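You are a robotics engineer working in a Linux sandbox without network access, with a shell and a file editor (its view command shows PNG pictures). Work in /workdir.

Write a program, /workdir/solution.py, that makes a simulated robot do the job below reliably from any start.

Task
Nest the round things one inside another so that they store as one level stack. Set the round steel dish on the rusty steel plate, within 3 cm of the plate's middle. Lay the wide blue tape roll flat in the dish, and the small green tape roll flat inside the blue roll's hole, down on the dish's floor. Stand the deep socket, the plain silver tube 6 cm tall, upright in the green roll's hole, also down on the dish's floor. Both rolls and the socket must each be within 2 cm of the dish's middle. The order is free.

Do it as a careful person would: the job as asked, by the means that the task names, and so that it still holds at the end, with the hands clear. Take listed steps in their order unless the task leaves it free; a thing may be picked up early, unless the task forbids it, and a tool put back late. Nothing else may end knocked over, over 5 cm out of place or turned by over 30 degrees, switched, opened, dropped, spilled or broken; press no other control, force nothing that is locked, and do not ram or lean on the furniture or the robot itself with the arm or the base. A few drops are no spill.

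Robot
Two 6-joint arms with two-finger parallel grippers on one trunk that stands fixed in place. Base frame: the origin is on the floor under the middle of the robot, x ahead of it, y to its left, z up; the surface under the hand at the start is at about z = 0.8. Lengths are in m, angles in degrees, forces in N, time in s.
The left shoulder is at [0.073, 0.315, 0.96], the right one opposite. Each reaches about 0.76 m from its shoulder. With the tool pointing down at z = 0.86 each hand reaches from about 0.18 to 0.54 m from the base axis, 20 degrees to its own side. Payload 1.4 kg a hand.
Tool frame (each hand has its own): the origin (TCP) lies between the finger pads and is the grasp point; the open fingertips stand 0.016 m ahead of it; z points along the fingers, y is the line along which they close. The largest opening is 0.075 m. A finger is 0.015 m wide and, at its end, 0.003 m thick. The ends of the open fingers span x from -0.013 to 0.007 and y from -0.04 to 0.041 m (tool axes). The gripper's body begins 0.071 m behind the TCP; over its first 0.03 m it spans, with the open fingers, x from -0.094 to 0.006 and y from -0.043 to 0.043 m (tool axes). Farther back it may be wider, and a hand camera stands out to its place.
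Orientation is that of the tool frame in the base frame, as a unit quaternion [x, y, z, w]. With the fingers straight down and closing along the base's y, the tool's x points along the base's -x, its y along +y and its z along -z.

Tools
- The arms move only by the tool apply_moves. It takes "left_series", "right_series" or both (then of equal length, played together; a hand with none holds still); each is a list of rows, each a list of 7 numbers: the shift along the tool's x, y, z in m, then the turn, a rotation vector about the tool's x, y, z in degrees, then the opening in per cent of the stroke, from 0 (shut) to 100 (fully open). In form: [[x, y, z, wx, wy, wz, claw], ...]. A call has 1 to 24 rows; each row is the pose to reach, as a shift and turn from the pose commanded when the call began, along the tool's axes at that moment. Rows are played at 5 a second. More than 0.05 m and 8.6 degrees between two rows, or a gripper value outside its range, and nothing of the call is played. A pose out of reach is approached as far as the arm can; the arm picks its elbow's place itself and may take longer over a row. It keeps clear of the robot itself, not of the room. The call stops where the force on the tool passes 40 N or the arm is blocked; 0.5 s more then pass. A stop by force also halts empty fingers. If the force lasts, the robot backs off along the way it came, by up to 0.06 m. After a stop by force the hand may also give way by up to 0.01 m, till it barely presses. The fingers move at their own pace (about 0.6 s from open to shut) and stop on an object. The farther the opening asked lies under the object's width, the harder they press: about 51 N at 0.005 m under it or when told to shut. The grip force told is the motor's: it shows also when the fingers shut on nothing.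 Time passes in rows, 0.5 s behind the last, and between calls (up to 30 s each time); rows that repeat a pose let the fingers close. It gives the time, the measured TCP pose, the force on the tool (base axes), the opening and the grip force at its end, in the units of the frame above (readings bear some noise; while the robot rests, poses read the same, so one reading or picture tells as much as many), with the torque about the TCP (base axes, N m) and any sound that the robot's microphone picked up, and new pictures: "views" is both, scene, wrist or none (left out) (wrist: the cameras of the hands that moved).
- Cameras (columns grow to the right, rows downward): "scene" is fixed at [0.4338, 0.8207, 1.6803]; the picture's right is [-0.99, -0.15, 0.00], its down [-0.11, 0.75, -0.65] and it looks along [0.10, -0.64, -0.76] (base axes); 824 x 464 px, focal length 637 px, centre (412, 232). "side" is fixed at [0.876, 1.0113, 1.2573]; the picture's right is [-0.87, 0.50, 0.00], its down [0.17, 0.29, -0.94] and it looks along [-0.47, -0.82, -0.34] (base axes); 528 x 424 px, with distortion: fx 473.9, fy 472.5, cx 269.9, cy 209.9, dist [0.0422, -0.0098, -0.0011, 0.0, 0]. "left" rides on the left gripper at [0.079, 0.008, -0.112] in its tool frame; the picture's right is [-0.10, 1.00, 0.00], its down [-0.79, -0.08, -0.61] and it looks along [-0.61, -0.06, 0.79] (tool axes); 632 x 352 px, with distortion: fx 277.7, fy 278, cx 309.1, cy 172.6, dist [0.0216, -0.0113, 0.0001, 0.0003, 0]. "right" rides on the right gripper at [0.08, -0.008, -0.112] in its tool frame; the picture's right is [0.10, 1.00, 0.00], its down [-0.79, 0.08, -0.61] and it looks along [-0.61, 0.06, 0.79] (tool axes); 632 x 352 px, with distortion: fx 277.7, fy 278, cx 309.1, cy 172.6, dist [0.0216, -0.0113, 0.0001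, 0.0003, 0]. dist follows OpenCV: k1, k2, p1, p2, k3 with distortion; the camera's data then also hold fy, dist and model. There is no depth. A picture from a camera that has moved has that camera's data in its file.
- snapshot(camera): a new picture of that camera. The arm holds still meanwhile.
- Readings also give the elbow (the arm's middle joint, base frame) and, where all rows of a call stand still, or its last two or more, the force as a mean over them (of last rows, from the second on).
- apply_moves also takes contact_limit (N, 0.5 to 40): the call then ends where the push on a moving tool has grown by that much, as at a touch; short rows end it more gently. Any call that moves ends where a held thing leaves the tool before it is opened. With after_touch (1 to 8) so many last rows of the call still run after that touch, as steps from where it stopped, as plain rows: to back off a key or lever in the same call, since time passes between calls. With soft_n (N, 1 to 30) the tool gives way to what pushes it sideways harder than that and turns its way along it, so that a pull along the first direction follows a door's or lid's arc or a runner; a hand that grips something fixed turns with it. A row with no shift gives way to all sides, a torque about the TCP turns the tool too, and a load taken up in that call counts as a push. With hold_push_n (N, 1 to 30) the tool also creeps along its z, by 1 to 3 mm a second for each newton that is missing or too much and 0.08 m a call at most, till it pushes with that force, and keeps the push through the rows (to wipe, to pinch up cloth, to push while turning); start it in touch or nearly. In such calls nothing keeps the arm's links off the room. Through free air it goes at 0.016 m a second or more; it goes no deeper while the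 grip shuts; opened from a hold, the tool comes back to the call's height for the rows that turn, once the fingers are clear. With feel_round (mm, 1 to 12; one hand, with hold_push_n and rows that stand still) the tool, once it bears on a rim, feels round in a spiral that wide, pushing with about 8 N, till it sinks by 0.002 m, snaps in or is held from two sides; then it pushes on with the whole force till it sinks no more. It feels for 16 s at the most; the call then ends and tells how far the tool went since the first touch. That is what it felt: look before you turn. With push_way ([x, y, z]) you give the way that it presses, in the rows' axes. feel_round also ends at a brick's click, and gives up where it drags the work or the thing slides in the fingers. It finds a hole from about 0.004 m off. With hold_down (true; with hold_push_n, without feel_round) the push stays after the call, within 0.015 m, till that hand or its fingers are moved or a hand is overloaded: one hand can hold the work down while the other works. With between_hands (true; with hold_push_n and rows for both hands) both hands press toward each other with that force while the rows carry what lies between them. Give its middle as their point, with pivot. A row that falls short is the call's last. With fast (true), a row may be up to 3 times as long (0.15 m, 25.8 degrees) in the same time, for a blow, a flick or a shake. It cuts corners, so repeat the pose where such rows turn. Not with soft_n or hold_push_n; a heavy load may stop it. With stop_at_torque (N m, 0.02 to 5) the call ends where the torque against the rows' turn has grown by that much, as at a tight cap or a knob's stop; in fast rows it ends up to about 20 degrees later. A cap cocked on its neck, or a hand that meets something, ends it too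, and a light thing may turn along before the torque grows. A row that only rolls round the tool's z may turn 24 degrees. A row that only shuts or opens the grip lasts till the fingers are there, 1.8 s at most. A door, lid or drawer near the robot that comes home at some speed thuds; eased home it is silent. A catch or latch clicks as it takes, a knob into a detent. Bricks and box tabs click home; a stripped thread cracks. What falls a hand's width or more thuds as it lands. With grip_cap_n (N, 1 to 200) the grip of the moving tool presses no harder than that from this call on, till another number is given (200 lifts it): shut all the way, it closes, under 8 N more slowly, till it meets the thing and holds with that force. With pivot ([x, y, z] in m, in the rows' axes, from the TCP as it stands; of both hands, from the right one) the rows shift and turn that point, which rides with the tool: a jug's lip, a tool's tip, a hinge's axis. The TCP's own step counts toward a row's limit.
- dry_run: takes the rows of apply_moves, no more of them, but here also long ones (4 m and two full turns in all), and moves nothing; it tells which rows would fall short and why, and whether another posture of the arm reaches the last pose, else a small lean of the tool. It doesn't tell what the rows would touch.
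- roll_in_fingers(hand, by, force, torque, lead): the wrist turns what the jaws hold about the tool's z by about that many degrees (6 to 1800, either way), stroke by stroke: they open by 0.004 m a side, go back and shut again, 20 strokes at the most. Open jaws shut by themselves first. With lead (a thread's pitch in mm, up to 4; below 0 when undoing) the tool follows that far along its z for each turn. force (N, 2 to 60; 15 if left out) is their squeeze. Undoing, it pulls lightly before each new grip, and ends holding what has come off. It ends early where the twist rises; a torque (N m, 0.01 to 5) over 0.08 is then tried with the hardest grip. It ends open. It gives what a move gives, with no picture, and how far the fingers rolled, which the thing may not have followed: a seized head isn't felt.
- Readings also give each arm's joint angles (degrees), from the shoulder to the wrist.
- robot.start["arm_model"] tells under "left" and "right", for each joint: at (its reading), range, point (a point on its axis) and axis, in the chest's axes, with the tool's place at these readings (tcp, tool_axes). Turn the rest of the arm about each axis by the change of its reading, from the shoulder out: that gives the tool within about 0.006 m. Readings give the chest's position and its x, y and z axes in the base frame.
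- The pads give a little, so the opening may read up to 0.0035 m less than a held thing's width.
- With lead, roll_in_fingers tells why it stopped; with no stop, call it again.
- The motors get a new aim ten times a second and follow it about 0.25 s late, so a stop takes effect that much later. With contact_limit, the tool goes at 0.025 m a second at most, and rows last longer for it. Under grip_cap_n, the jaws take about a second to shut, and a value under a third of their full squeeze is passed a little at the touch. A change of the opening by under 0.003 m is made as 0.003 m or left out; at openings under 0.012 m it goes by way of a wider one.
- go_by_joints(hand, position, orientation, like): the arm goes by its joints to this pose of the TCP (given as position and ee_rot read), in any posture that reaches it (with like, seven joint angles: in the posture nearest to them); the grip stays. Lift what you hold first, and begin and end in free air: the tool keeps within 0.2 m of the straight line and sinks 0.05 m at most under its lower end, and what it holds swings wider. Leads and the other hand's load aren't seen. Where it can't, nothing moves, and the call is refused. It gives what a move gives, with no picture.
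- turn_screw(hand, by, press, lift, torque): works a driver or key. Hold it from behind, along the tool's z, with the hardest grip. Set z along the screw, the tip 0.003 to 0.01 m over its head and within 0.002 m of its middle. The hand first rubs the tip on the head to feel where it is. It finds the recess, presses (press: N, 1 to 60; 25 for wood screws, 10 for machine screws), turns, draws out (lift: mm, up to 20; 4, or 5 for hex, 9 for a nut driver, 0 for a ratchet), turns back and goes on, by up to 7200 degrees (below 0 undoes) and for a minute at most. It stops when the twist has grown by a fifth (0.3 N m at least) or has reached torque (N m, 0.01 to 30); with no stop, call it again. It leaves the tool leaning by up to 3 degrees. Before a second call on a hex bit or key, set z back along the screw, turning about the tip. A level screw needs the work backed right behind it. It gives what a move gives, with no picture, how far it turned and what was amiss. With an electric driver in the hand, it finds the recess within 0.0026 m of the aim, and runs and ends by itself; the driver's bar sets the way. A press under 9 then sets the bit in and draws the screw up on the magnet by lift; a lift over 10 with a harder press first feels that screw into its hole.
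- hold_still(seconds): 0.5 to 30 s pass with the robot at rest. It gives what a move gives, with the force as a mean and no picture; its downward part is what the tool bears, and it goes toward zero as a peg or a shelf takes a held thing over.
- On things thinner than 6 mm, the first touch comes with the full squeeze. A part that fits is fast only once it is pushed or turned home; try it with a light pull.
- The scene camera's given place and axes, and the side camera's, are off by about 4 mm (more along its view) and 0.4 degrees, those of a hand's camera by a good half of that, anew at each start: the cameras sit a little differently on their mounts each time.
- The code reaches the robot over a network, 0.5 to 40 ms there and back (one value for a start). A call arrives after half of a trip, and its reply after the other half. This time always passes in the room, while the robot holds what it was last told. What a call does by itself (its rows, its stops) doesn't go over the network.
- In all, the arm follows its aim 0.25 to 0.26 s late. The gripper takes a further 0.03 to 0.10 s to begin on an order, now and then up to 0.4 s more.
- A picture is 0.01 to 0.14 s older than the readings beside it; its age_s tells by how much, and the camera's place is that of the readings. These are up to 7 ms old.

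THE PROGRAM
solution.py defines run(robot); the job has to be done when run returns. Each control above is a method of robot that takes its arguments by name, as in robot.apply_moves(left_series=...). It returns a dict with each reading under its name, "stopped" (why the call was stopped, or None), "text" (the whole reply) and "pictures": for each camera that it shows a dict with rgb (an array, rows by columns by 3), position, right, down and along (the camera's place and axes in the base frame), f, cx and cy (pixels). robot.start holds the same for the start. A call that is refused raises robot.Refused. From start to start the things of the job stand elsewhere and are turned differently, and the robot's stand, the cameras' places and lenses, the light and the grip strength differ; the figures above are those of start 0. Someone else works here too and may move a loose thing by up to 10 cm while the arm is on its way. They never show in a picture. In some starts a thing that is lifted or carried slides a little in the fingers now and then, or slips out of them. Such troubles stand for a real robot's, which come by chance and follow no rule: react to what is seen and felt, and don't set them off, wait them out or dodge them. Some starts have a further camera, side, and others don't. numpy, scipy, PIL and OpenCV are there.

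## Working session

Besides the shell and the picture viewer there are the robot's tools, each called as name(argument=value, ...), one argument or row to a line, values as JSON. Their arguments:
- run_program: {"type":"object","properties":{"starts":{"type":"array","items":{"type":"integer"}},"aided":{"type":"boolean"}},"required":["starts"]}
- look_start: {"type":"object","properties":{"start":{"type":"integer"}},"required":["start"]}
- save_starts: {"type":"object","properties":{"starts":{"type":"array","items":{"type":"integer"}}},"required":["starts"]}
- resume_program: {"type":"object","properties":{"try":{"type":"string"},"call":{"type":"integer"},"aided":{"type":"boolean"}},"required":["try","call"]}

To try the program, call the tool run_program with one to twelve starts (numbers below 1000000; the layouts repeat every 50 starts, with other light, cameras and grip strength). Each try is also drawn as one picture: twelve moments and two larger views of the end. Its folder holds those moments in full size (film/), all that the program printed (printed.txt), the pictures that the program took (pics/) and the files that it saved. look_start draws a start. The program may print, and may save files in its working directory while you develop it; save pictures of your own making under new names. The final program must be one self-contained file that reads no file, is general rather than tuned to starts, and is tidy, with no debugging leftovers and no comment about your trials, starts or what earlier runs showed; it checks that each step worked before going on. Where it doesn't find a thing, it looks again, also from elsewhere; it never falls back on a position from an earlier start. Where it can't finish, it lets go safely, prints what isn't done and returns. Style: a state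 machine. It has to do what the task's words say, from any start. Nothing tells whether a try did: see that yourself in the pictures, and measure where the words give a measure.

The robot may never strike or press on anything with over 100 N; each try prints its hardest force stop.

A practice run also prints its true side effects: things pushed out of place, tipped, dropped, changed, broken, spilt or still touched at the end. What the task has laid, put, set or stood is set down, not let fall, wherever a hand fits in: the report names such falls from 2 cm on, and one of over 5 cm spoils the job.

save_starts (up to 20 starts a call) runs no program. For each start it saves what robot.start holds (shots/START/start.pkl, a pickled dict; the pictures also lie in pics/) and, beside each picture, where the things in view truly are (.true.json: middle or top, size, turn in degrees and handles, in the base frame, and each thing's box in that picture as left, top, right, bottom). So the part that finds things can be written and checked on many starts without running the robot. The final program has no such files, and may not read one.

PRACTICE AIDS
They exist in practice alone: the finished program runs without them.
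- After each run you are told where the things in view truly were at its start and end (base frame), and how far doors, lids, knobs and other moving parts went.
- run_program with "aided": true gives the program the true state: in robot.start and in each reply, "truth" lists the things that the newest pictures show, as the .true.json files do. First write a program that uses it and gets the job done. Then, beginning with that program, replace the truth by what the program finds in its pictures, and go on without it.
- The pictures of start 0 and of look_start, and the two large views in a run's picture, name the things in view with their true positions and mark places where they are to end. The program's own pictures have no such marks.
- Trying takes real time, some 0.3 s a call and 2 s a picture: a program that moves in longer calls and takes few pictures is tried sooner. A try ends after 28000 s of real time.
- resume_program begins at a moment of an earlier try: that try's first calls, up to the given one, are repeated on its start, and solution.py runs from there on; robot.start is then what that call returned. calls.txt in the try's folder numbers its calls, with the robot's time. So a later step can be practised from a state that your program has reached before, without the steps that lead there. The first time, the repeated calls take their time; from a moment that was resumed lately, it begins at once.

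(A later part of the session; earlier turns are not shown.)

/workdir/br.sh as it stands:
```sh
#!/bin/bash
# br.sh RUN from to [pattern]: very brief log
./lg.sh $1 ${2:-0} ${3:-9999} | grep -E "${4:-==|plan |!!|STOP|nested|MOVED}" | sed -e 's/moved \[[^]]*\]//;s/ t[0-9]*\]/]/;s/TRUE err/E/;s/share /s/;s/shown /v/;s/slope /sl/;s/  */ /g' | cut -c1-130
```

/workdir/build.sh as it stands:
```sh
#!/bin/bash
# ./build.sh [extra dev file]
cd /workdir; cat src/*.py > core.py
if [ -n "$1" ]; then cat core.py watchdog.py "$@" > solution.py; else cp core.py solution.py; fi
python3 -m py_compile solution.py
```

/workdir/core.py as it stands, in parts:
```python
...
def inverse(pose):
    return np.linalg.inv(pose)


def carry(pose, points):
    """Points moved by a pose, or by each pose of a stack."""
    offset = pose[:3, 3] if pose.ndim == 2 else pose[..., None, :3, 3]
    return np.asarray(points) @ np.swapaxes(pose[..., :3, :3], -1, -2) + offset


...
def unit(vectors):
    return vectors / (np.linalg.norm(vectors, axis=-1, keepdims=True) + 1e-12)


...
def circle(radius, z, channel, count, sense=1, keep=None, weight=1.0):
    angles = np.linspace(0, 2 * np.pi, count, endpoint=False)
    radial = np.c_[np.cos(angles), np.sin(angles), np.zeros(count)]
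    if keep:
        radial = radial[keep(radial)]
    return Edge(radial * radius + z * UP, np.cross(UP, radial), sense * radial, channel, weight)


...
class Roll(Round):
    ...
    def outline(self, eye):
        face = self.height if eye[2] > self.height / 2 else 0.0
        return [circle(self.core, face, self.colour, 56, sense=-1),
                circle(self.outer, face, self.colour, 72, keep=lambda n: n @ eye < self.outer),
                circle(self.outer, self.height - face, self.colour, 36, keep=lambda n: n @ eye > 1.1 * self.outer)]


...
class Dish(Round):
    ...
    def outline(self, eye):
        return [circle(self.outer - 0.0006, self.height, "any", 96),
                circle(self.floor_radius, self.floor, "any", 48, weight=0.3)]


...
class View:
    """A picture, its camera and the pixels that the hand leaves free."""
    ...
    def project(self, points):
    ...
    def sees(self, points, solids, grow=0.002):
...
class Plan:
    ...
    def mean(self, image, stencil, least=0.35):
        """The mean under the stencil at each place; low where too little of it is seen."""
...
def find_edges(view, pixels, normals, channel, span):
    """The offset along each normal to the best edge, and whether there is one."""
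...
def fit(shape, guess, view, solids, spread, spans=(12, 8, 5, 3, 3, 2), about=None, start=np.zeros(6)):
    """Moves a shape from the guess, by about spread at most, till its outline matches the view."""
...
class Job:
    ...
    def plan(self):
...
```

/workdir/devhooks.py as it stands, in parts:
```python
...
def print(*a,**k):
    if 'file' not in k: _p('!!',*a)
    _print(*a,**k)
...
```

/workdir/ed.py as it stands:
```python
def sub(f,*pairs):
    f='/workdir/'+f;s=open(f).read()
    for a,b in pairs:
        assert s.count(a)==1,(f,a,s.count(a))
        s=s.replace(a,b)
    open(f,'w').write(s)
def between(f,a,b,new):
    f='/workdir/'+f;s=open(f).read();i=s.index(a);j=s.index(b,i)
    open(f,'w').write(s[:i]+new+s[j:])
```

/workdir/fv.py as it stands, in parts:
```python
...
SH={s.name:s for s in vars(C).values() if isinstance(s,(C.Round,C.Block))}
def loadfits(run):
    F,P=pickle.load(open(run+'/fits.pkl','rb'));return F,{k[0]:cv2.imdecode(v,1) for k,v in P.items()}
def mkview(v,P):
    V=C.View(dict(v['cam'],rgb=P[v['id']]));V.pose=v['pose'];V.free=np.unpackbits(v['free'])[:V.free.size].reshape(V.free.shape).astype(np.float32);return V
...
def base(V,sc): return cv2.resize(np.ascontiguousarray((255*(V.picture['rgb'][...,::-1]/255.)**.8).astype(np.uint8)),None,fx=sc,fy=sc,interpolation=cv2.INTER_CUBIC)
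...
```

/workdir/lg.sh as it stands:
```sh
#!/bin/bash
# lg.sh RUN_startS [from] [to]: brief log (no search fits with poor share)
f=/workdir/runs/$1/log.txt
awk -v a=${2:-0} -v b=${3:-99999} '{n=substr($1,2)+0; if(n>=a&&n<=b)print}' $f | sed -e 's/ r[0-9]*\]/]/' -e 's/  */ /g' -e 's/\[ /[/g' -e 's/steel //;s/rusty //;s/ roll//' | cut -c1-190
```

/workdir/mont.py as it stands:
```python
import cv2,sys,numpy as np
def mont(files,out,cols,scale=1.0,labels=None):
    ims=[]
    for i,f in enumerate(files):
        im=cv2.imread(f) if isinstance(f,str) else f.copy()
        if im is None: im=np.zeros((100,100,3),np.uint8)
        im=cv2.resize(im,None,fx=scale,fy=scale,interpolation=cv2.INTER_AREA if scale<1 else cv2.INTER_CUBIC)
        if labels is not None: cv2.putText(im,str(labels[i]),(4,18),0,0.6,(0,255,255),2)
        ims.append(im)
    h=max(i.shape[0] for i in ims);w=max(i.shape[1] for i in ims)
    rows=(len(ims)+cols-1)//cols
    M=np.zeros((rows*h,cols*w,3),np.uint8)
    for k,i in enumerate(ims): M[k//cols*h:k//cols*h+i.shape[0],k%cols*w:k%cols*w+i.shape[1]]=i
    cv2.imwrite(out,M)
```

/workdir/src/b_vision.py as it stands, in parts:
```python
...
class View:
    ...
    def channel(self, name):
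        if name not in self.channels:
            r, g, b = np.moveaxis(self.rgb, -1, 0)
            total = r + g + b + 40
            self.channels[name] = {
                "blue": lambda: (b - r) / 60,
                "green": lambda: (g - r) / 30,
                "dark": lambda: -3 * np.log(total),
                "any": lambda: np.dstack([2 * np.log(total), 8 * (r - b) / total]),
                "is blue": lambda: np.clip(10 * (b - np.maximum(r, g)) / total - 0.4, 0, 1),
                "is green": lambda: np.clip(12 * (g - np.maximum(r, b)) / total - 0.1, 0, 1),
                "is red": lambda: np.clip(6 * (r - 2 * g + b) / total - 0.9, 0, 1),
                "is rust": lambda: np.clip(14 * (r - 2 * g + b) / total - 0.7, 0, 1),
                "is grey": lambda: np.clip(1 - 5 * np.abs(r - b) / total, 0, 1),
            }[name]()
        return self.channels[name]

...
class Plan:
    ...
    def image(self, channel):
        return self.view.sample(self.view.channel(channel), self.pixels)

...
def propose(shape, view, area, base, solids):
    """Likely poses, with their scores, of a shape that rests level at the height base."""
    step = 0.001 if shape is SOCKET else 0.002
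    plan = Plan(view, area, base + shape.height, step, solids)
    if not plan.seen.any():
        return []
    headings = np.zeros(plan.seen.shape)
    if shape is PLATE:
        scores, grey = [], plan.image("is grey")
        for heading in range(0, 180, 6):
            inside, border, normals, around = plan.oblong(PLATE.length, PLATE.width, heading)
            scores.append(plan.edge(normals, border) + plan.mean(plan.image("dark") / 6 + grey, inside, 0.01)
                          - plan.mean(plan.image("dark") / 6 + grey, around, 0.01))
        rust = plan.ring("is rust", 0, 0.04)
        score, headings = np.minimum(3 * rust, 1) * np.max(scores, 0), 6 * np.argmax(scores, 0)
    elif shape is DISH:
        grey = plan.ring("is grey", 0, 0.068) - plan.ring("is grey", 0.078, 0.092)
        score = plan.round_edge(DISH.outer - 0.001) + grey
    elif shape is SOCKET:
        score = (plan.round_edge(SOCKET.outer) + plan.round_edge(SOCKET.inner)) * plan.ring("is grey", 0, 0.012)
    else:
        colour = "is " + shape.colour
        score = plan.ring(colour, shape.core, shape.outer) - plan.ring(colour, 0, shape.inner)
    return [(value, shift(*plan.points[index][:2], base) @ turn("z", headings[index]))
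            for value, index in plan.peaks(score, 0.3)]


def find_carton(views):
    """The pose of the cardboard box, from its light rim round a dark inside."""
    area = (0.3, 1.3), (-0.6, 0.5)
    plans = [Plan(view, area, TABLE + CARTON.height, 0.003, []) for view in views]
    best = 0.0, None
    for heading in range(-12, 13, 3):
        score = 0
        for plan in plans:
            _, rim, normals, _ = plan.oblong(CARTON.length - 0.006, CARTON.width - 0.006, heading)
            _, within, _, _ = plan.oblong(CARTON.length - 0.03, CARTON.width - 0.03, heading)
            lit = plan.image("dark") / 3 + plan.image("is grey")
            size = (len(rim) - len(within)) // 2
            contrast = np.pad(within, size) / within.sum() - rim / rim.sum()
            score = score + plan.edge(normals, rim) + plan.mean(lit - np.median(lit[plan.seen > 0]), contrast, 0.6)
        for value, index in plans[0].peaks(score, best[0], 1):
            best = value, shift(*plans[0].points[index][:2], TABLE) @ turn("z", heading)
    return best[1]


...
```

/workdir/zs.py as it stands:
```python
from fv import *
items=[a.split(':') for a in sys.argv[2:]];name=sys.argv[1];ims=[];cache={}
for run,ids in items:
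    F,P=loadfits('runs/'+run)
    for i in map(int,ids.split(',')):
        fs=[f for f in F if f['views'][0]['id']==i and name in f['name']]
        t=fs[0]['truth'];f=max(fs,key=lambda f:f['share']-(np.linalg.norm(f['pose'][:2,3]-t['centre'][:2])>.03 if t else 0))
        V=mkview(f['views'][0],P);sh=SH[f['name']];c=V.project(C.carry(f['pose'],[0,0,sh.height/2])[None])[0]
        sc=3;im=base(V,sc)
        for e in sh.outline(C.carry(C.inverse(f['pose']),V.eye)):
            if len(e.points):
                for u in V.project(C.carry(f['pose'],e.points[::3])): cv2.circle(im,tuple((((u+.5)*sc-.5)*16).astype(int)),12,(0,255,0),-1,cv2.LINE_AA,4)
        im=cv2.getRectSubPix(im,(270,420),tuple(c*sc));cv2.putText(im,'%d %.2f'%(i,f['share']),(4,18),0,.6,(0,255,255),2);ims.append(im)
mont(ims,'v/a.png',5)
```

```bash
cd /workdir && for s in 1 3 23 25; do echo "--- $s"; ./br.sh 012_start$s 0 999 "plan |!!|STOP|MOVED|SEEK|DRAG"; done; echo; ./br.sh 012_start3 130 290 "fit socket.*share (0.[7-9]|1)|hand socket|wide socket|travel" | head -50
```

```text
--- 1
[40] plan left cost 2.4 tilt 19 spot None q [-8.9 14.5 122.8 27.1 80.3 21.5]
[65] == DRAG green
[75] MOVED green [606. 208. 809.] [584. 217. 809.] yaw -113.0 -114.0 tilt 0
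[76] MOVED green [584. 217. 809.] [558. 225. 809.] yaw -114.0 -116.0 tilt 0
[79] plan left cost 6.6 tilt 10 spot None q [9.3 58.6 52.9 57.5 92. 2. ]
[107] plan right cost 2.7 tilt 10 spot None q [7.3 33.1 95.5 36.2 89.9 0.1]
[141] plan left cost 7.7 tilt 70 spot [440.5 350. ] q [20.7 51. 46.5 10.9 92. -2. ]
[175] plan right cost 1.9 tilt 15 spot None q [32.8 37.8 81.1 41.8 91.4 3.3]
[204] plan left cost 2.1 tilt 20 spot None q [-6.4 21. 112. 25.3 91.2 -2.9]
[233] !! All four things are nested on the plate.
--- 3
[11] MOVED blue [423. -152. 812.] [418. -222. 812.] yaw 152.0 152.0 tilt 0
[40] plan left cost 2.5 tilt 19 spot None q [-25.9 15.9 121.7 27.7 77.6 18.5]
[57] == SEEK dish
[73] == DRAG green
[79] MOVED green [669. 226. 809.] [623. 230. 809.] yaw -59.0 -54.0 tilt 0
[80] MOVED green [623. 230. 809.] [573. 236. 809.] yaw -54.0 -58.0 tilt 0
[81] MOVED green [573. 236. 809.] [522. 241. 809.] yaw -58.0 -59.0 tilt 0
[84] plan left cost 5.5 tilt 10 spot None q [7.3 49.9 69.4 51.5 89.6 -0.9]
[108] plan right cost 3.3 tilt 20 spot None q [19.9 17.8 120.6 19.9 88.8 -2.2]
[175] !! plan: the socket is not to be found
[227] !! plan: the socket is not to be found
[255] plan left cost 7.4 tilt 70 spot [434.5 400. ] q [15.7 48.3 51.9 10. 89.7 -2.7]
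[283] plan left cost 1.9 tilt 15 spot None q [-14.9 27.3 102.2 36. 90.5 1.8]
[290] !! grasp: the socket is not seen in the fingers
[307] !! All four things are nested on the plate.
--- 23
[42] plan left cost 2.6 tilt 19 spot None q [-28.3 37. 89.2 34.6 79.4 26.1]
[56] == SEEK dish
[73] == DRAG green
[79] MOVED green [719. 260. 809.] [665. 283. 809.] yaw 16.0 16.0 tilt 0
[80] MOVED green [665. 283. 809.] [605. 310. 809.] yaw 16.0 14.0 tilt 0
[81] MOVED green [605. 310. 809.] [546. 337. 809.] yaw 14.0 13.0 tilt 0
[84] plan left cost 4.7 tilt 5 spot None q [-6.4 55.6 58.3 58.2 90. 0.5]
[110] plan left cost 3.7 tilt 25 spot None q [55.5 54.9 59.8 37.8 94.5 11.5]
[144] plan left cost 5.4 tilt 62 spot [574.5 300. ] q [12.3 32.8 70.7 11.5 87.6 0.6]
[168] plan left cost 2.1 tilt 20 spot None q [-0.2 47. 69.4 40.1 89.6 1.4]
[170] plan left cost 2.1 tilt 20 spot None q [0. 47.8 68. 41.4 90.2 1.8]
[200] !! All four things are nested on the plate.
--- 25
[34] plan left cost 2.3 tilt 19 spot None q [13.8 11.1 127.5 28.5 102.8 -11.7]
[43] STOP stopped in row 11 (left hand): the held thing left the tool; the commanded pose is now the measured one
[43] !! place: the left arm stopped: stopped in row 11 (left hand): the held thing left the tool; the commanded pose is now the me
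[58] plan left cost 2.3 tilt 19 spot None q [30.8 14. 123.7 27.6 100.7 -19.9]
[78] == SEEK dish
[98] plan left cost 5.8 tilt 20 spot None q [-9.1 45.6 77.8 36.8 91.2 7.8]
[127] plan left cost 2.9 tilt 15 spot None q [65.7 41. 83.5 40.6 87.2 -6.5]
[163] plan left cost 5.3 tilt 62 spot [535.5 250. ] q [17.1 26.7 80.5 10.4 86.8 1.1]
[188] plan left cost 3.0 tilt 25 spot None q [6.1 37.1 88.5 29.1 89.5 3. ]
[211] !! All four things are nested on the plate.

[131] travel right [423.2 46. 926.9] tilt 19 dq [-0.1 -0.2 1.5 -0.4 -0.1 -0.1]
[134] travel right [259.7 -411.1 977.5] tilt 19 dq [0. -0.6 0.3 -0. -0. 0.3]
[136] fit socket [135] at [895.5 -357.9 800. ] sl0.0 s0.78 v0.81 E [177.5 -472.9 -164. ] 0
[136] fit socket [135] at [718.5 116.7 964. ] sl0.1 s0.71 v0.80 E [0.5 1.6 -0. ] 0
[136] fit socket [136] at [713.9 95.3 963.9] sl0.1 s0.85 v0.69 E [-4.2 -19.7 -0.1] 0
[136] fit socket [136] at [497.7 75.5 829.5] sl0.0 s0.75 v0.86 E [-220.3 -39.5 -134.5] 0
[138] travel left [629. 91.6 1091.2] tilt 50 dq [-0.2 -0.3 0.7 -0.7 -0.4 -0.3]
[142] travel left [646.7 148. 1093.1] tilt 50 dq [-0.1 -0.1 -0.2 0.1 -0.1 0.1]
[143] fit socket [143] at [717.8 115. 964. ] sl0.1 s0.72 v0.81 E [-0.3 0.1 0. ] 0
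[146] travel left [626.2 90.2 1092.9] tilt 50 dq [0. -0. -0.3 0.3 -0. -0.3]
[150] travel left [644.7 148.3 1093.4] tilt 50 dq [-0. -0.1 -0.2 0.1 0. 0.3]
[151] fit socket [151] at [717.6 115.7 964.1] sl0.1 s0.71 v0.81 E [-0.4 0.7 0.1] 0
[151] fit socket [151] at [753. -113.1 964.2] sl0.1 s0.71 v0.81 E [35. -228.1 0.2] 0
[154] travel left [617.7 -47.5 1068.3] tilt 59 dq [0.1 0.7 -0.3 1.2 -0. 0.1]
[156] travel left [574. -9.2 1097.8] tilt 59 dq [-0.1 0.1 0.5 0.3 0.3 -0.3]
[159] travel left [459.3 302.5 885.3] tilt 10 dq [-0. -0.2 0.4 -0.2 -0.1 0.3]
[162] travel left [678.9 287.2 880.4] tilt 30 dq [0.1 -0.2 0.3 -0.5 0.1 -0. ]
[165] travel left [438.4 107.5 920.5] tilt 10 dq [0.1 0.1 -0.5 0.4 -0.3 0. ]
[167] travel left [259.9 417.9 981.3] tilt 22 dq [0.1 -0.4 0.1 -0.4 0.4 -0.1]
[169] travel right [463.7 -106.4 886. ] tilt 10 dq [-0.1 0.4 -0.6 0. -0.1 -0.2]
[171] travel right [453.6 -298.8 882.4] tilt 20 dq [0. -0. 0.4 -0.1 -0. 0.1]
[173] travel right [258. -410.2 976.8] tilt 18 dq [-0.1 -0.6 0.4 0.3 -0.3 -0.1]
[174] travel left [459.6 492.7 885.3] tilt 10 dq [-0. -0. 0.2 0.2 0. -0. ]
[178] travel left [416. 86. 930.2] tilt 9 dq [-0.2 0.4 0.1 0.9 0.1 0.1]
[180] travel left [429.4 87.6 939.3] tilt 12 dq [0.1 -0.4 -0.7 -0.8 -0. -0.2]
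[183] travel left [419. 61.6 932.6] tilt 10 dq [-0. -0.1 0.5 -0.1 0.1 -0.1]
[186] travel left [259.6 415.6 980.6] tilt 21 dq [0.1 -0.3 0.2 -0.2 -0.1 0. ]
[188] fit socket [187] at [895.6 -357.8 800. ] sl0.0 s0.80 v0.81 E [177.6 -472.8 -164. ] 0
[188] fit socket [187] at [718.6 116.6 964. ] sl0.1 s0.70 v0.80 E [0.6 1.6 -0. ] 0
[188] fit socket [188] at [713.9 95.5 964. ] sl0.1 s0.85 v0.68 E [-4.1 -19.6 -0. ] 0
[188] fit socket [188] at [477.5 73.3 826.1] sl0.1 s0.70 v0.87 E [-240.5 -41.7 -137.9] 0
[190] travel left [629.4 89.1 1094.5] tilt 51 dq [0.1 -0.1 -0.2 -0.3 0. 0.4]
[194] travel left [647.2 147.4 1091.2] tilt 50 dq [0. 0.1 -0.2 -0. -0. 0.2]
[195] fit socket [195] at [717.4 115. 964.1] sl0.1 s0.73 v0.81 E [-0.6 0. 0.1] 0
[195] fit socket [195] at [753.2 -113.9 964.2] sl0.1 s0.71 v0.81 E [35.2 -228.9 0.2] 0
[198] travel left [626.3 90.1 1091. ] tilt 50 dq [0. 0.1 -0.1 0.4 -0. 0.2]
[202] travel left [644.3 147.9 1092.9] tilt 50 dq [0. 0. -0.3 0.4 0.1 -0.1]
[203] fit socket [203] at [718. 115.3 964.2] sl0.1 s0.71 v0.81 E [-0. 0.4 0.2] 0
[203] fit socket [203] at [753.6 -113.4 964.1] sl0.1 s0.72 v0.81 E [35.7 -228.5 0.1] 0
[206] travel left [617.5 -46.5 1069.9] tilt 59 dq [0. 0.1 0.5 0.5 0.1 0.1]
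[208] travel left [573.3 -9.7 1101.6] tilt 60 dq [0. -0.3 0.7 0. 0.4 0.1]
[211] travel left [459.2 304.2 886.7] tilt 10 dq [-0.1 -0.1 -0.1 0.4 0.2 0.1]
[214] travel left [680.7 288.3 880.8] tilt 31 dq [-0. 0.3 -0.6 -0.3 -0.1 -0. ]
[217] travel left [438.7 107.6 919.7] tilt 10 dq [0.1 0. -0.2 0. -0.2 0.2]
[219] travel left [258.8 418.1 981. ] tilt 21 dq [-0. -0.3 0.1 -0.2 0.5 -0.1]
[221] travel right [463.4 -105.6 887.1] tilt 10 dq [0.1 0.1 -0.4 -0.2 0.1 -0.1]
[223] travel right [453.1 -298.2 883. ] tilt 19 dq [0. -0. 0.2 0.4 -0.2 0.2]
[225] travel right [258.2 -410.8 976.7] tilt 18 dq [-0.2 -0.4 0.2 0.4 -0.2 -0. ]
[226] travel left [460.1 492.4 885.2] tilt 10 dq [-0.1 0.2 -0.2 0.5 -0.2 -0.1]
[230] travel left [417.7 82.1 928.3] tilt 9 dq [0.1 0.1 0.3 0.4 0.3 0.2]
```

```bash
cd /workdir && ./br.sh 012_start3 283 300 "socket \[" | head -14; ./br.sh 012_start25 36 60 "MOVED|dish \[|grip|travel|STOP" | head -20; python3 zs.py socket 012_start3:143,151,195,290,293; cp v/a.png v/b.png; python3 fv.py 012_start3 139,143 1.1; python3 -c "
from mont import *
mont(['v/b.png','v/a.png'],'v/a.png',1)"
```

```text
[283] fit socket [283] at [436.8 401.4 798.5] sl0.4 s0.80 v1.00 E [-1.3 1.3 -1.5] 0
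[285] fit socket [285] at [437.4 400.2 798.4] sl0.4 s0.83 v1.00 E [-0.5 0.1 -1.6] 0
[290] hand socket [290] at [436.2 400.9 842.6] sl2.2 s0.63 v0.53 E [0.2 0.6 -1.4] 1
[290] wide socket [290] at [436.5 400.9 842. ] sl3.1 s0.65 v0.54 E [1.2 0.9 -2.1] 1
[295] hand socket [295] at [449.8 67.1 871.2] sl1.1 s0.95 v0.57 E [0.3 -2.1 -1.8] 0
[297] hand socket [297] at [449.1 66.4 854.4] sl0.1 s0.99 v0.57 E [1. -1.6 -0.6] 1
[36] fit dish [36] at [385.7 335.8 801.5] sl0.6 s0.97 v0.64 E [-0.2 -2.4 1.5] 0
[39] grip 0.0 width 0.0045
[42] hand dish [42] at [384.2 328.4 840.8] sl3.5 s0.91 v0.57 E [1.8 -0.5 1.8] 4
[43] STOP stopped in row 11 (left hand): the held thing left the tool; the commanded pose is now the measured one
[44] grip 0.0 width 0.0
[45] hand dish [45] at [430.1 159.9 858.1] sl1.6 s0.18 v0.58 E [19.3 -60.5 58.1] 0
[45] wide dish [45] at [429.1 168.9 850.2] sl15.1 s0.32 v0.72 E [20.3 -57.2 49.5] 0
[46] grip 0.016 width 0.016
[48] travel left [401.8 169.5 918. ] tilt 10 dq [-0. 0.1 -0.1 0.2 0. -0.1]
[49] fit dish [49] at [430.1 160.7 799.9] sl0.0 s0.14 v0.84 E [19.1 -60.3 -0.1] 0
[49] fit dish [49] at [412.2 220.9 800.8] sl0.3 s0.98 v0.58 E [1.3 -0.2 0.8] 0
[49] fit dish [49] at [396.7 240.4 800. ] sl0.0 s0.35 v0.49 E [-14.3 19.4 -0. ] 0
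[49] fit dish [49] at [397.5 214. 813.4] sl0.1 s0.53 v0.57 E [-13.5 -7. 13.4] 0
[49] fit dish [49] at [426.6 208.2 810.5] sl0.3 s0.27 v0.65 E [15.8 -12.8 10.5] 0
[49] fit dish [49] at [412. 220.9 801.1] sl0.6 s0.98 v0.58 E [1.2 -0.1 1.1] 0
[50] travel left [400.9 158.5 917.3] tilt 10 dq [0. 0. 0.2 -0.2 -0. -0.2]
[51] fit dish [51] at [411.4 219.3 802.1] sl0.4 s0.98 v0.87 E [0.5 -1.8 2.1] 0
[51] fit dish [51] at [411.4 219.3 802.1] sl0.4 s0.98 v0.87 E [0.6 -1.8 2.1] 0
[53] travel left [413. 186.6 917.4] tilt 10 dq [0. -0.1 0.2 0.4 -0.2 0.3]
[54] fit dish [54] at [412.7 219. 801.6] sl0.3 s0.96 v0.59 E [1.8 -2. 1.6] 0Traceback (most recent call last):
  File "/workdir/zs.py", line 7, in <module>
    t=fs[0]['truth'];f=max(fs,key=lambda f:f['share']-(np.linalg.norm(f['pose'][:2,3]-t['centre'][:2])>.03 if t else 0))
      ~~^^^
IndexError: list index out of range
```

View /workdir/v/a.png

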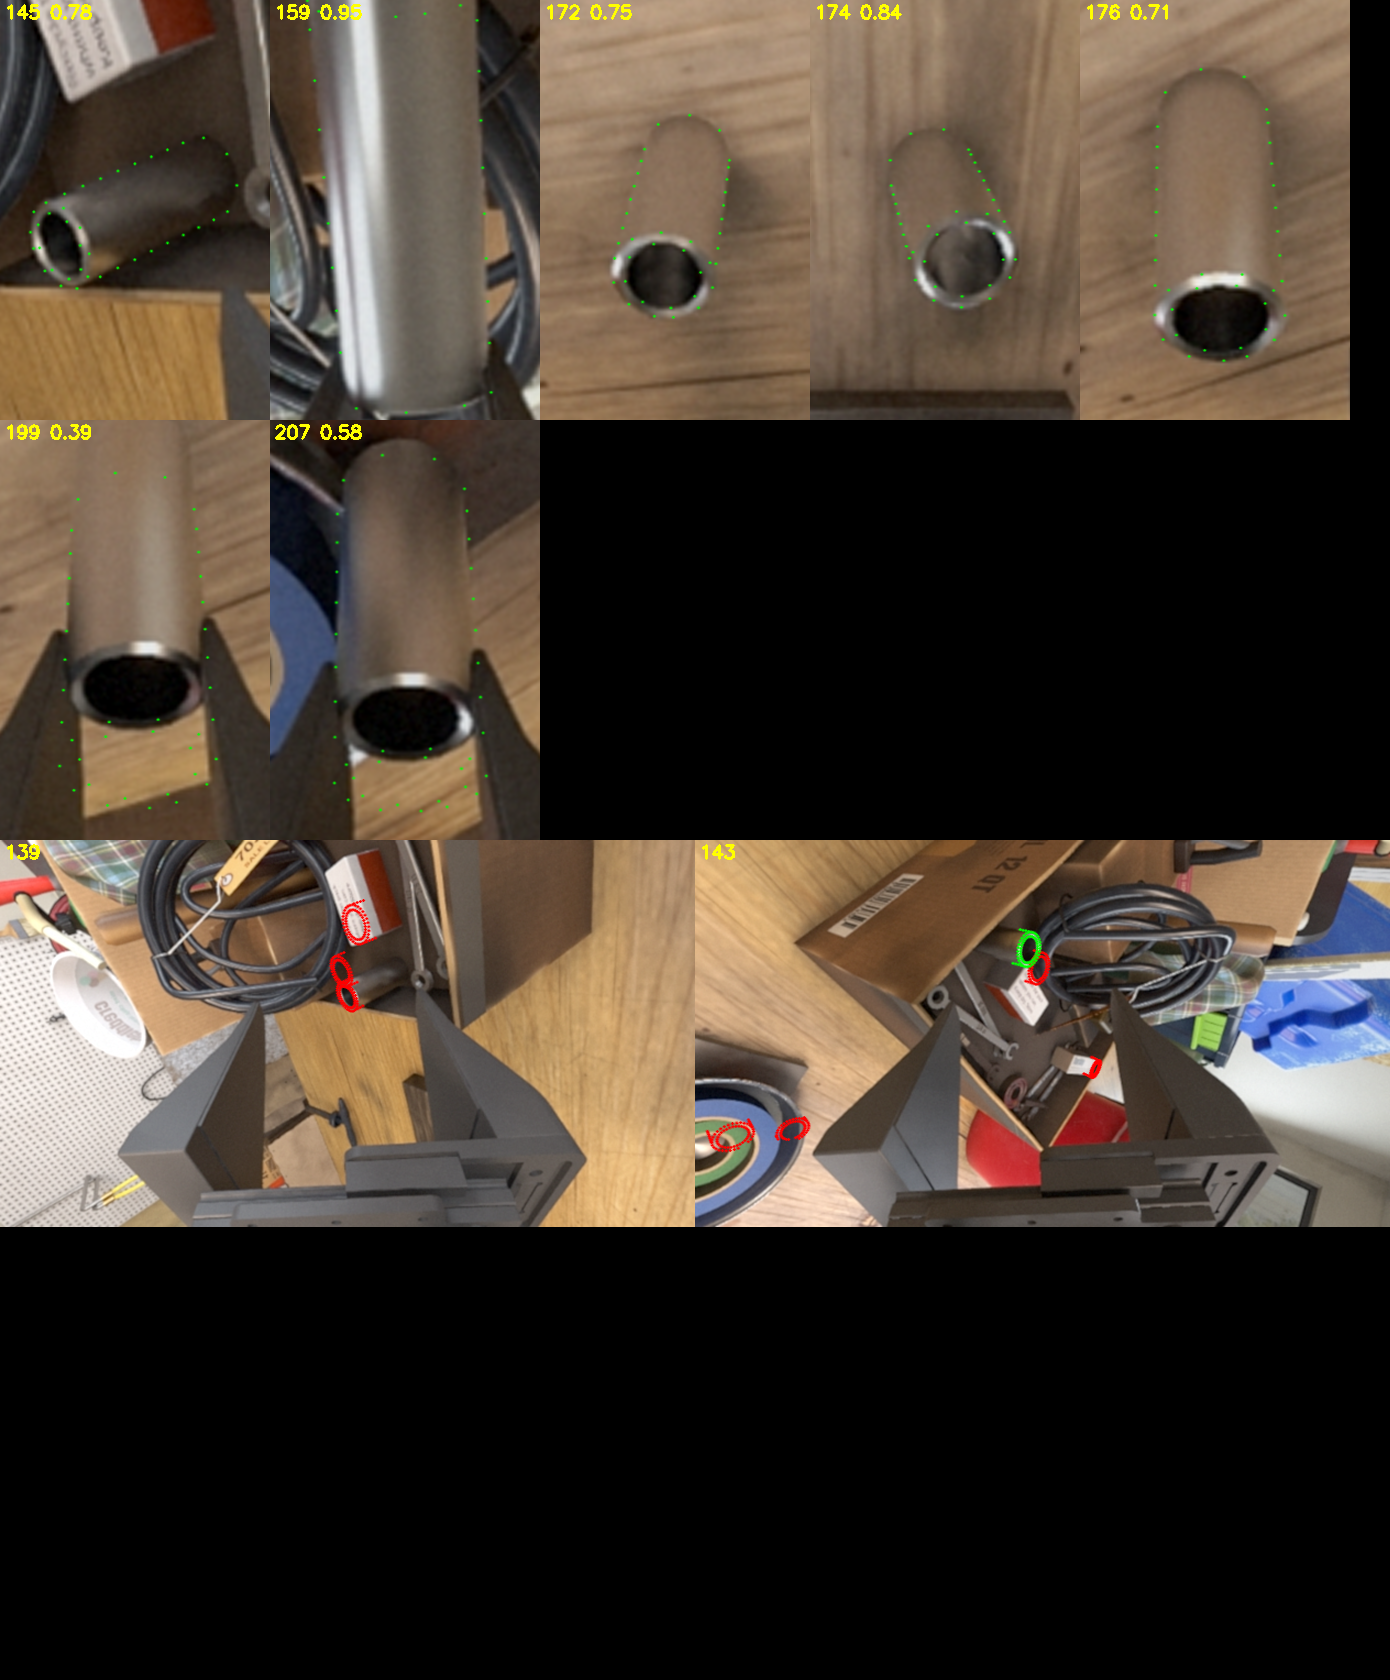

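```bash
cd /workdir && cat > zs.py <<'E'
"""zs.py name run:id,id: zoom on the true thing, with the outline and the found edges"""
from fv import *
items=[a.split(':') for a in sys.argv[2:]];name=sys.argv[1];ims=[];cache={}
for run,ids in items:
    F,P=loadfits('runs/'+run)
    for i in map(int,ids.split(',')):
        fs=[f for f in F if f['views'][0]['id']==i and name in f['name']]
        if not fs: continue
        t=fs[0]['truth'];f=max(fs,key=lambda f:f['share']-(np.linalg.norm(f['pose'][:2,3]-t['centre'][:2])>.012 if t else 0))
        V=mkview(f['views'][0],P);sh=SH[f['name']];c=V.project(C.carry(f['pose'],[0,0,sh.height*.9])[None])[0]
        sc=int(os.environ.get('SC',5));im=base(V,sc);sol=[(SH[n],p) for n,p in f['solids']];pose=f['pose']
        for e in sh.outline(C.carry(C.inverse(pose),V.eye)):
            k=V.sees(C.carry(pose,e.points),sol)&V.sees(C.carry(pose,e.points),[(sh,pose)],-.001)
            if not k.any(): continue
            px,ah,ou=(V.project(C.carry(pose,e.points[k]+1e-4*w)) for w in (0,e.along[k],e.outward[k]))
            n=C.unit(ah-px)[:,::-1]*[1,-1];n*=np.where(((ou-px)*n).sum(1)<0,-1,1)[:,None]
            o,ok=C.find_edges(V,px,n,e.channel,2)
            for u,oo,kk in zip(px,o,ok): cv2.circle(im,tuple((((u+.5)*sc-.5)*16).astype(int)),16,(0,255,0) if kk and abs(oo)<1.3 else (0,0,255),-1,cv2.LINE_AA,4)
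        im=cv2.getRectSubPix(im,(270,300),tuple(c*sc));cv2.putText(im,'%d %.2f'%(i,f['share']),(4,18),0,.6,(0,255,255),2);ims.append(im)
mont(ims,'v/a.png',5)
E
python3 zs.py socket 012_start3:139,143,151,283,290
```

```text
(no output)
```

View /workdir/v/a.png

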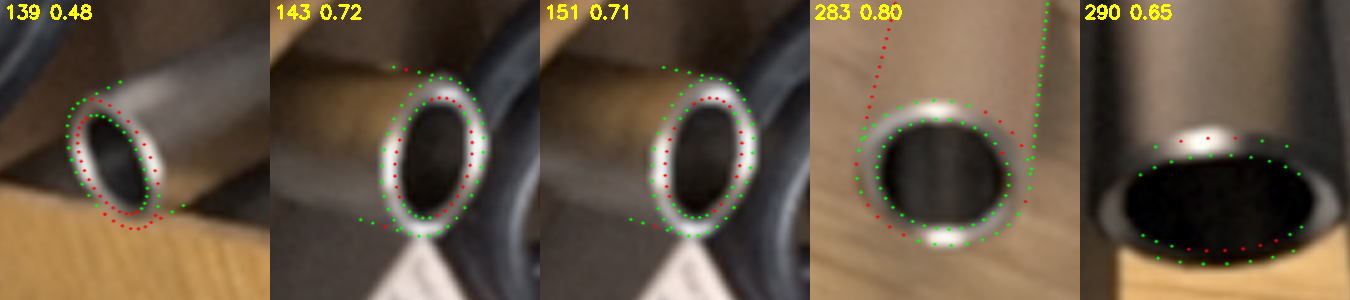

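```bash
cd /workdir && cat > rf.py <<'E'
"""rf.py run...: redo logged fits, list share of true and false ones"""
from fv import *
def gather(runs):
    out=[]
    for run in runs:
        F,P=loadfits('runs/'+run);seen=set()
        for f in F:
            v=f['views'][0];key=(v['id'],f['name'],*np.round(f['guess'][:3,3]/.01))
            if f['kind']=='wide' or not f['truth'] or key in seen or v['cam']['f']>400: continue
            seen.add(key);out.append((run,f,P))
    return out
def evaluate(items,show=0):
    res={};cache={}
    for run,f,P in items:
        v=f['views'][0]
        if (run,v['id']) not in cache: cache={(run,v['id']):mkview(v,P)}
        sh=SH[f['name']];r=C.fit(sh,f['guess'],cache[run,v['id']],[(SH[n],p) for n,p in f['solids']],f['spread'])
        e=(C.carry(r.pose,[0,0,sh.height/2])-f['truth']['centre'])*1000
        if r.shown>.2: res.setdefault(f['name'],[]).append((np.linalg.norm(e),r.share,run,v['id'],f['kind']))
    for n,R in res.items():
        t=sorted([r for r in R if r[0]<8],key=lambda r:r[1]);fa=sorted([r for r in R if r[0]>15],key=lambda r:-r[1])
        print('%-12s n%d low'%(n,len(t)),' '.join('%.2f'%r[1] for r in t[:7]),'mean %.3f err %.2f'%(np.mean([r[1] for r in t]),np.sqrt(np.mean([r[0]**2 for r in t]))),'| false n%d'%len(fa),' '.join('%.2f'%r[1] for r in fa[:5]),*([[r[2:] for r in t[:show]],[r[2:] for r in fa[:show]]] if show else []))
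if __name__=='__main__': evaluate(gather(sys.argv[1:]),3)
E
cat > t7.py <<'E'
from rf import *
items=gather(['011_start10','012_start1','012_start3','012_start23','012_start25']);print(len(items))
evaluate(items)
old=C.View.channel
for sig in (3,6):
  def ch(self,name):
    if name in('dark','any') and name not in self.channels:
        r,g,b=np.moveaxis(self.rgb,-1,0);total=r+g+b+40;rel=total/cv2.GaussianBlur(total,(0,0),sig)
        self.channels[name]=-3*rel if name=='dark' else np.dstack([2*rel,8*(r-b)/total])
    return old(self,name)
  C.View.channel=ch;print('rel',sig);evaluate(items)
def ch(self,name):
    if name in('dark','any') and name not in self.channels:
        r,g,b=np.moveaxis(self.rgb,-1,0);total=r+g+b+40;rel=total/300
        self.channels[name]=-3*rel if name=='dark' else np.dstack([2*rel,8*(r-b)/total])
    return old(self,name)
C.View.channel=ch;print('lin');evaluate(items)
E
time python3 t7.py
```

```text
562
rusty plate  n27 low 0.78 0.83 0.92 0.93 0.96 0.96 0.97 mean 0.973 err 3.96 | false n0 
steel dish   n115 low 0.43 0.56 0.63 0.67 0.72 0.74 0.75 mean 0.929 err 3.52 | false n10 0.60 0.60 0.53 0.39 0.35
green roll   n82 low 0.61 0.62 0.71 0.72 0.80 0.80 0.83 mean 0.935 err 3.68 | false n0 
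blue roll    n66 low 0.59 0.62 0.63 0.68 0.72 0.76 0.80 mean 0.924 err 3.72 | false n1 0.00
socket       n67 low 0.46 0.47 0.48 0.49 0.51 0.52 0.63 mean 0.822 err 2.71 | false n114 0.72 0.71 0.71 0.71 0.69
rel 3
rusty plate  n26 low 0.62 0.85 0.88 0.91 0.92 0.96 0.96 mean 0.963 err 4.12 | false n0 
steel dish   n115 low 0.44 0.59 0.71 0.74 0.75 0.76 0.79 mean 0.939 err 3.48 | false n11 0.68 0.64 0.63 0.48 0.44
green roll   n82 low 0.61 0.62 0.71 0.72 0.80 0.80 0.83 mean 0.935 err 3.68 | false n0 
blue roll    n66 low 0.59 0.62 0.63 0.68 0.72 0.76 0.80 mean 0.924 err 3.72 | false n1 0.00
socket       n67 low 0.53 0.56 0.59 0.59 0.62 0.70 0.73 mean 0.858 err 2.75 | false n114 0.79 0.77 0.77 0.74 0.73
rel 6
rusty plate  n26 low 0.78 0.79 0.92 0.92 0.96 0.96 0.96 mean 0.966 err 4.28 | false n0 
steel dish   n115 low 0.40 0.59 0.70 0.73 0.77 0.78 0.79 mean 0.936 err 3.47 | false n11 0.66 0.59 0.50 0.47 0.47
green roll   n82 low 0.61 0.62 0.71 0.72 0.80 0.80 0.83 mean 0.935 err 3.68 | false n0 
blue roll    n66 low 0.59 0.62 0.63 0.68 0.72 0.76 0.80 mean 0.924 err 3.72 | false n1 0.00
socket       n67 low 0.57 0.65 0.67 0.69 0.71 0.74 0.76 mean 0.885 err 2.74 | false n114 0.79 0.79 0.78 0.77 0.74
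lin
rusty plate  n27 low 0.77 0.79 0.86 0.91 0.93 0.95 0.96 mean 0.960 err 4.01 | false n0 
steel dish   n115 low 0.48 0.62 0.66 0.70 0.74 0.74 0.74 mean 0.923 err 3.49 | false n10 0.62 0.61 0.51 0.42 0.34
green roll   n82 low 0.61 0.62 0.71 0.72 0.80 0.80 0.83 mean 0.935 err 3.68 | false n0 
blue roll    n66 low 0.59 0.62 0.63 0.68 0.72 0.76 0.80 mean 0.924 err 3.72 | false n1 0.00
socket       n67 low 0.60 0.65 0.67 0.67 0.69 0.74 0.74 mean 0.877 err 2.76 | false n114 0.88 0.85 0.84 0.83 0.82
real	0m56.893s
user	0m56.797s
sys	0m0.156s
```

```bash
cd /workdir && python3 - <<'E'
from ed import *
sub('src/b_vision.py',
('''                "dark": lambda: -3 * np.log(total),
                "any": lambda: np.dstack([2 * np.log(total), 8 * (r - b) / total]),
''','''                "dim": lambda: -0.5 * np.log(total),
                "dark": lambda: -3 * total / cv2.GaussianBlur(total, (0, 0), 6),
                "any": lambda: np.dstack([-self.channel("dark") / 1.5, 8 * (r - b) / total]),
'''),
('''plan.mean(plan.image("dark") / 6 + grey, inside, 0.01)
                          - plan.mean(plan.image("dark") / 6 + grey, around, 0.01))''','''plan.mean(dull, inside, 0.01) - plan.mean(dull, around, 0.01))'''),
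('scores, grey = [], plan.image("is grey")','scores, dull = [], plan.image("dim") + plan.image("is grey")'),
('lit = plan.image("dark") / 3 + plan.image("is grey")','lit = 2 * plan.image("dim") + plan.image("is grey")'))
E
./build.sh devhooks.py; python3 rf.py 011_start10 012_start1 012_start3 012_start23 012_start25; cat t2.py | head -30
```

```text
rusty plate  n26 low 0.78 0.79 0.92 0.92 0.96 0.96 0.96 mean 0.966 err 4.28 | false n0  [('012_start3', 132, 'fit'), ('012_start23', 40, 'fit'), ('012_start23', 58, 'fit')] []
steel dish   n115 low 0.40 0.59 0.70 0.73 0.77 0.78 0.79 mean 0.936 err 3.47 | false n11 0.66 0.59 0.50 0.47 0.47 [('012_start1', 48, 'hand'), ('012_start25', 71, 'hand'), ('011_start10', 141, 'fit')] [('012_start1', 171, 'fit'), ('011_start10', 141, 'fit'), ('012_start25', 49, 'fit')]
green roll   n82 low 0.61 0.62 0.71 0.72 0.80 0.80 0.83 mean 0.935 err 3.68 | false n0  [('012_start25', 115, 'hand'), ('012_start3', 100, 'hand'), ('012_start1', 168, 'seat')] []
blue roll    n66 low 0.59 0.62 0.63 0.68 0.72 0.76 0.80 mean 0.924 err 3.72 | false n1 0.00 [('011_start10', 187, 'seat'), ('012_start1', 220, 'seat'), ('012_start1', 165, 'seat')] [('012_start3', 108, 'fit')]
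socket       n67 low 0.57 0.65 0.67 0.69 0.71 0.74 0.76 mean 0.885 err 2.74 | false n114 0.79 0.79 0.77 0.75 0.74 [('012_start3', 275, 'hand'), ('012_start1', 159, 'hand'), ('012_start23', 186, 'hand')] [('012_start3', 151, 'fit'), ('012_start3', 255, 'fit'), ('012_start3', 143, 'fit')]
from dev import *
import core as C,time,sys
np.set_printoptions(precision=3,suppress=True,linewidth=190)
N={'steel plate':C.PLATE,'steel parts dish':C.DISH,'masking tape':C.BLUE,'insulating tape':C.GREEN,'deep socket':C.SOCKET}
for s in range(0,40):
    d,T=load(s);so=np.array(T['deep socket']['centre']);t=time.time()
    V=[C.View(d['pictures'][c]) for c in('scene','side')];o=[]
    _,P=C.find_carton(V[:1])
    for n,sh in N.items():
        c=np.array(T[n]['centre'])
        if sh is C.SOCKET: area=((P[0,3]-.19,P[0,3]+.19),(P[1,3]-.16,P[1,3]+.16));base=.964;sol=[]
        else: area=((.2,.9),(-.5,.6));base=.8;sol=[(C.CARTON,P)]
        pr=C.propose(sh,V[0],area,base,sol)
        if not pr: o+=['NONE','|'];continue
        f=C.fit(sh,pr[0][1],V[:1],sol,C.RESTING,(4,3,2))
        o+=[[round(p[0],1) for p in pr],((f.pose[:2,3]-c[:2])*1000).round().astype(int),round(f.share,1),'|']
    print(s,*o,round(time.time()-t,1))
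```

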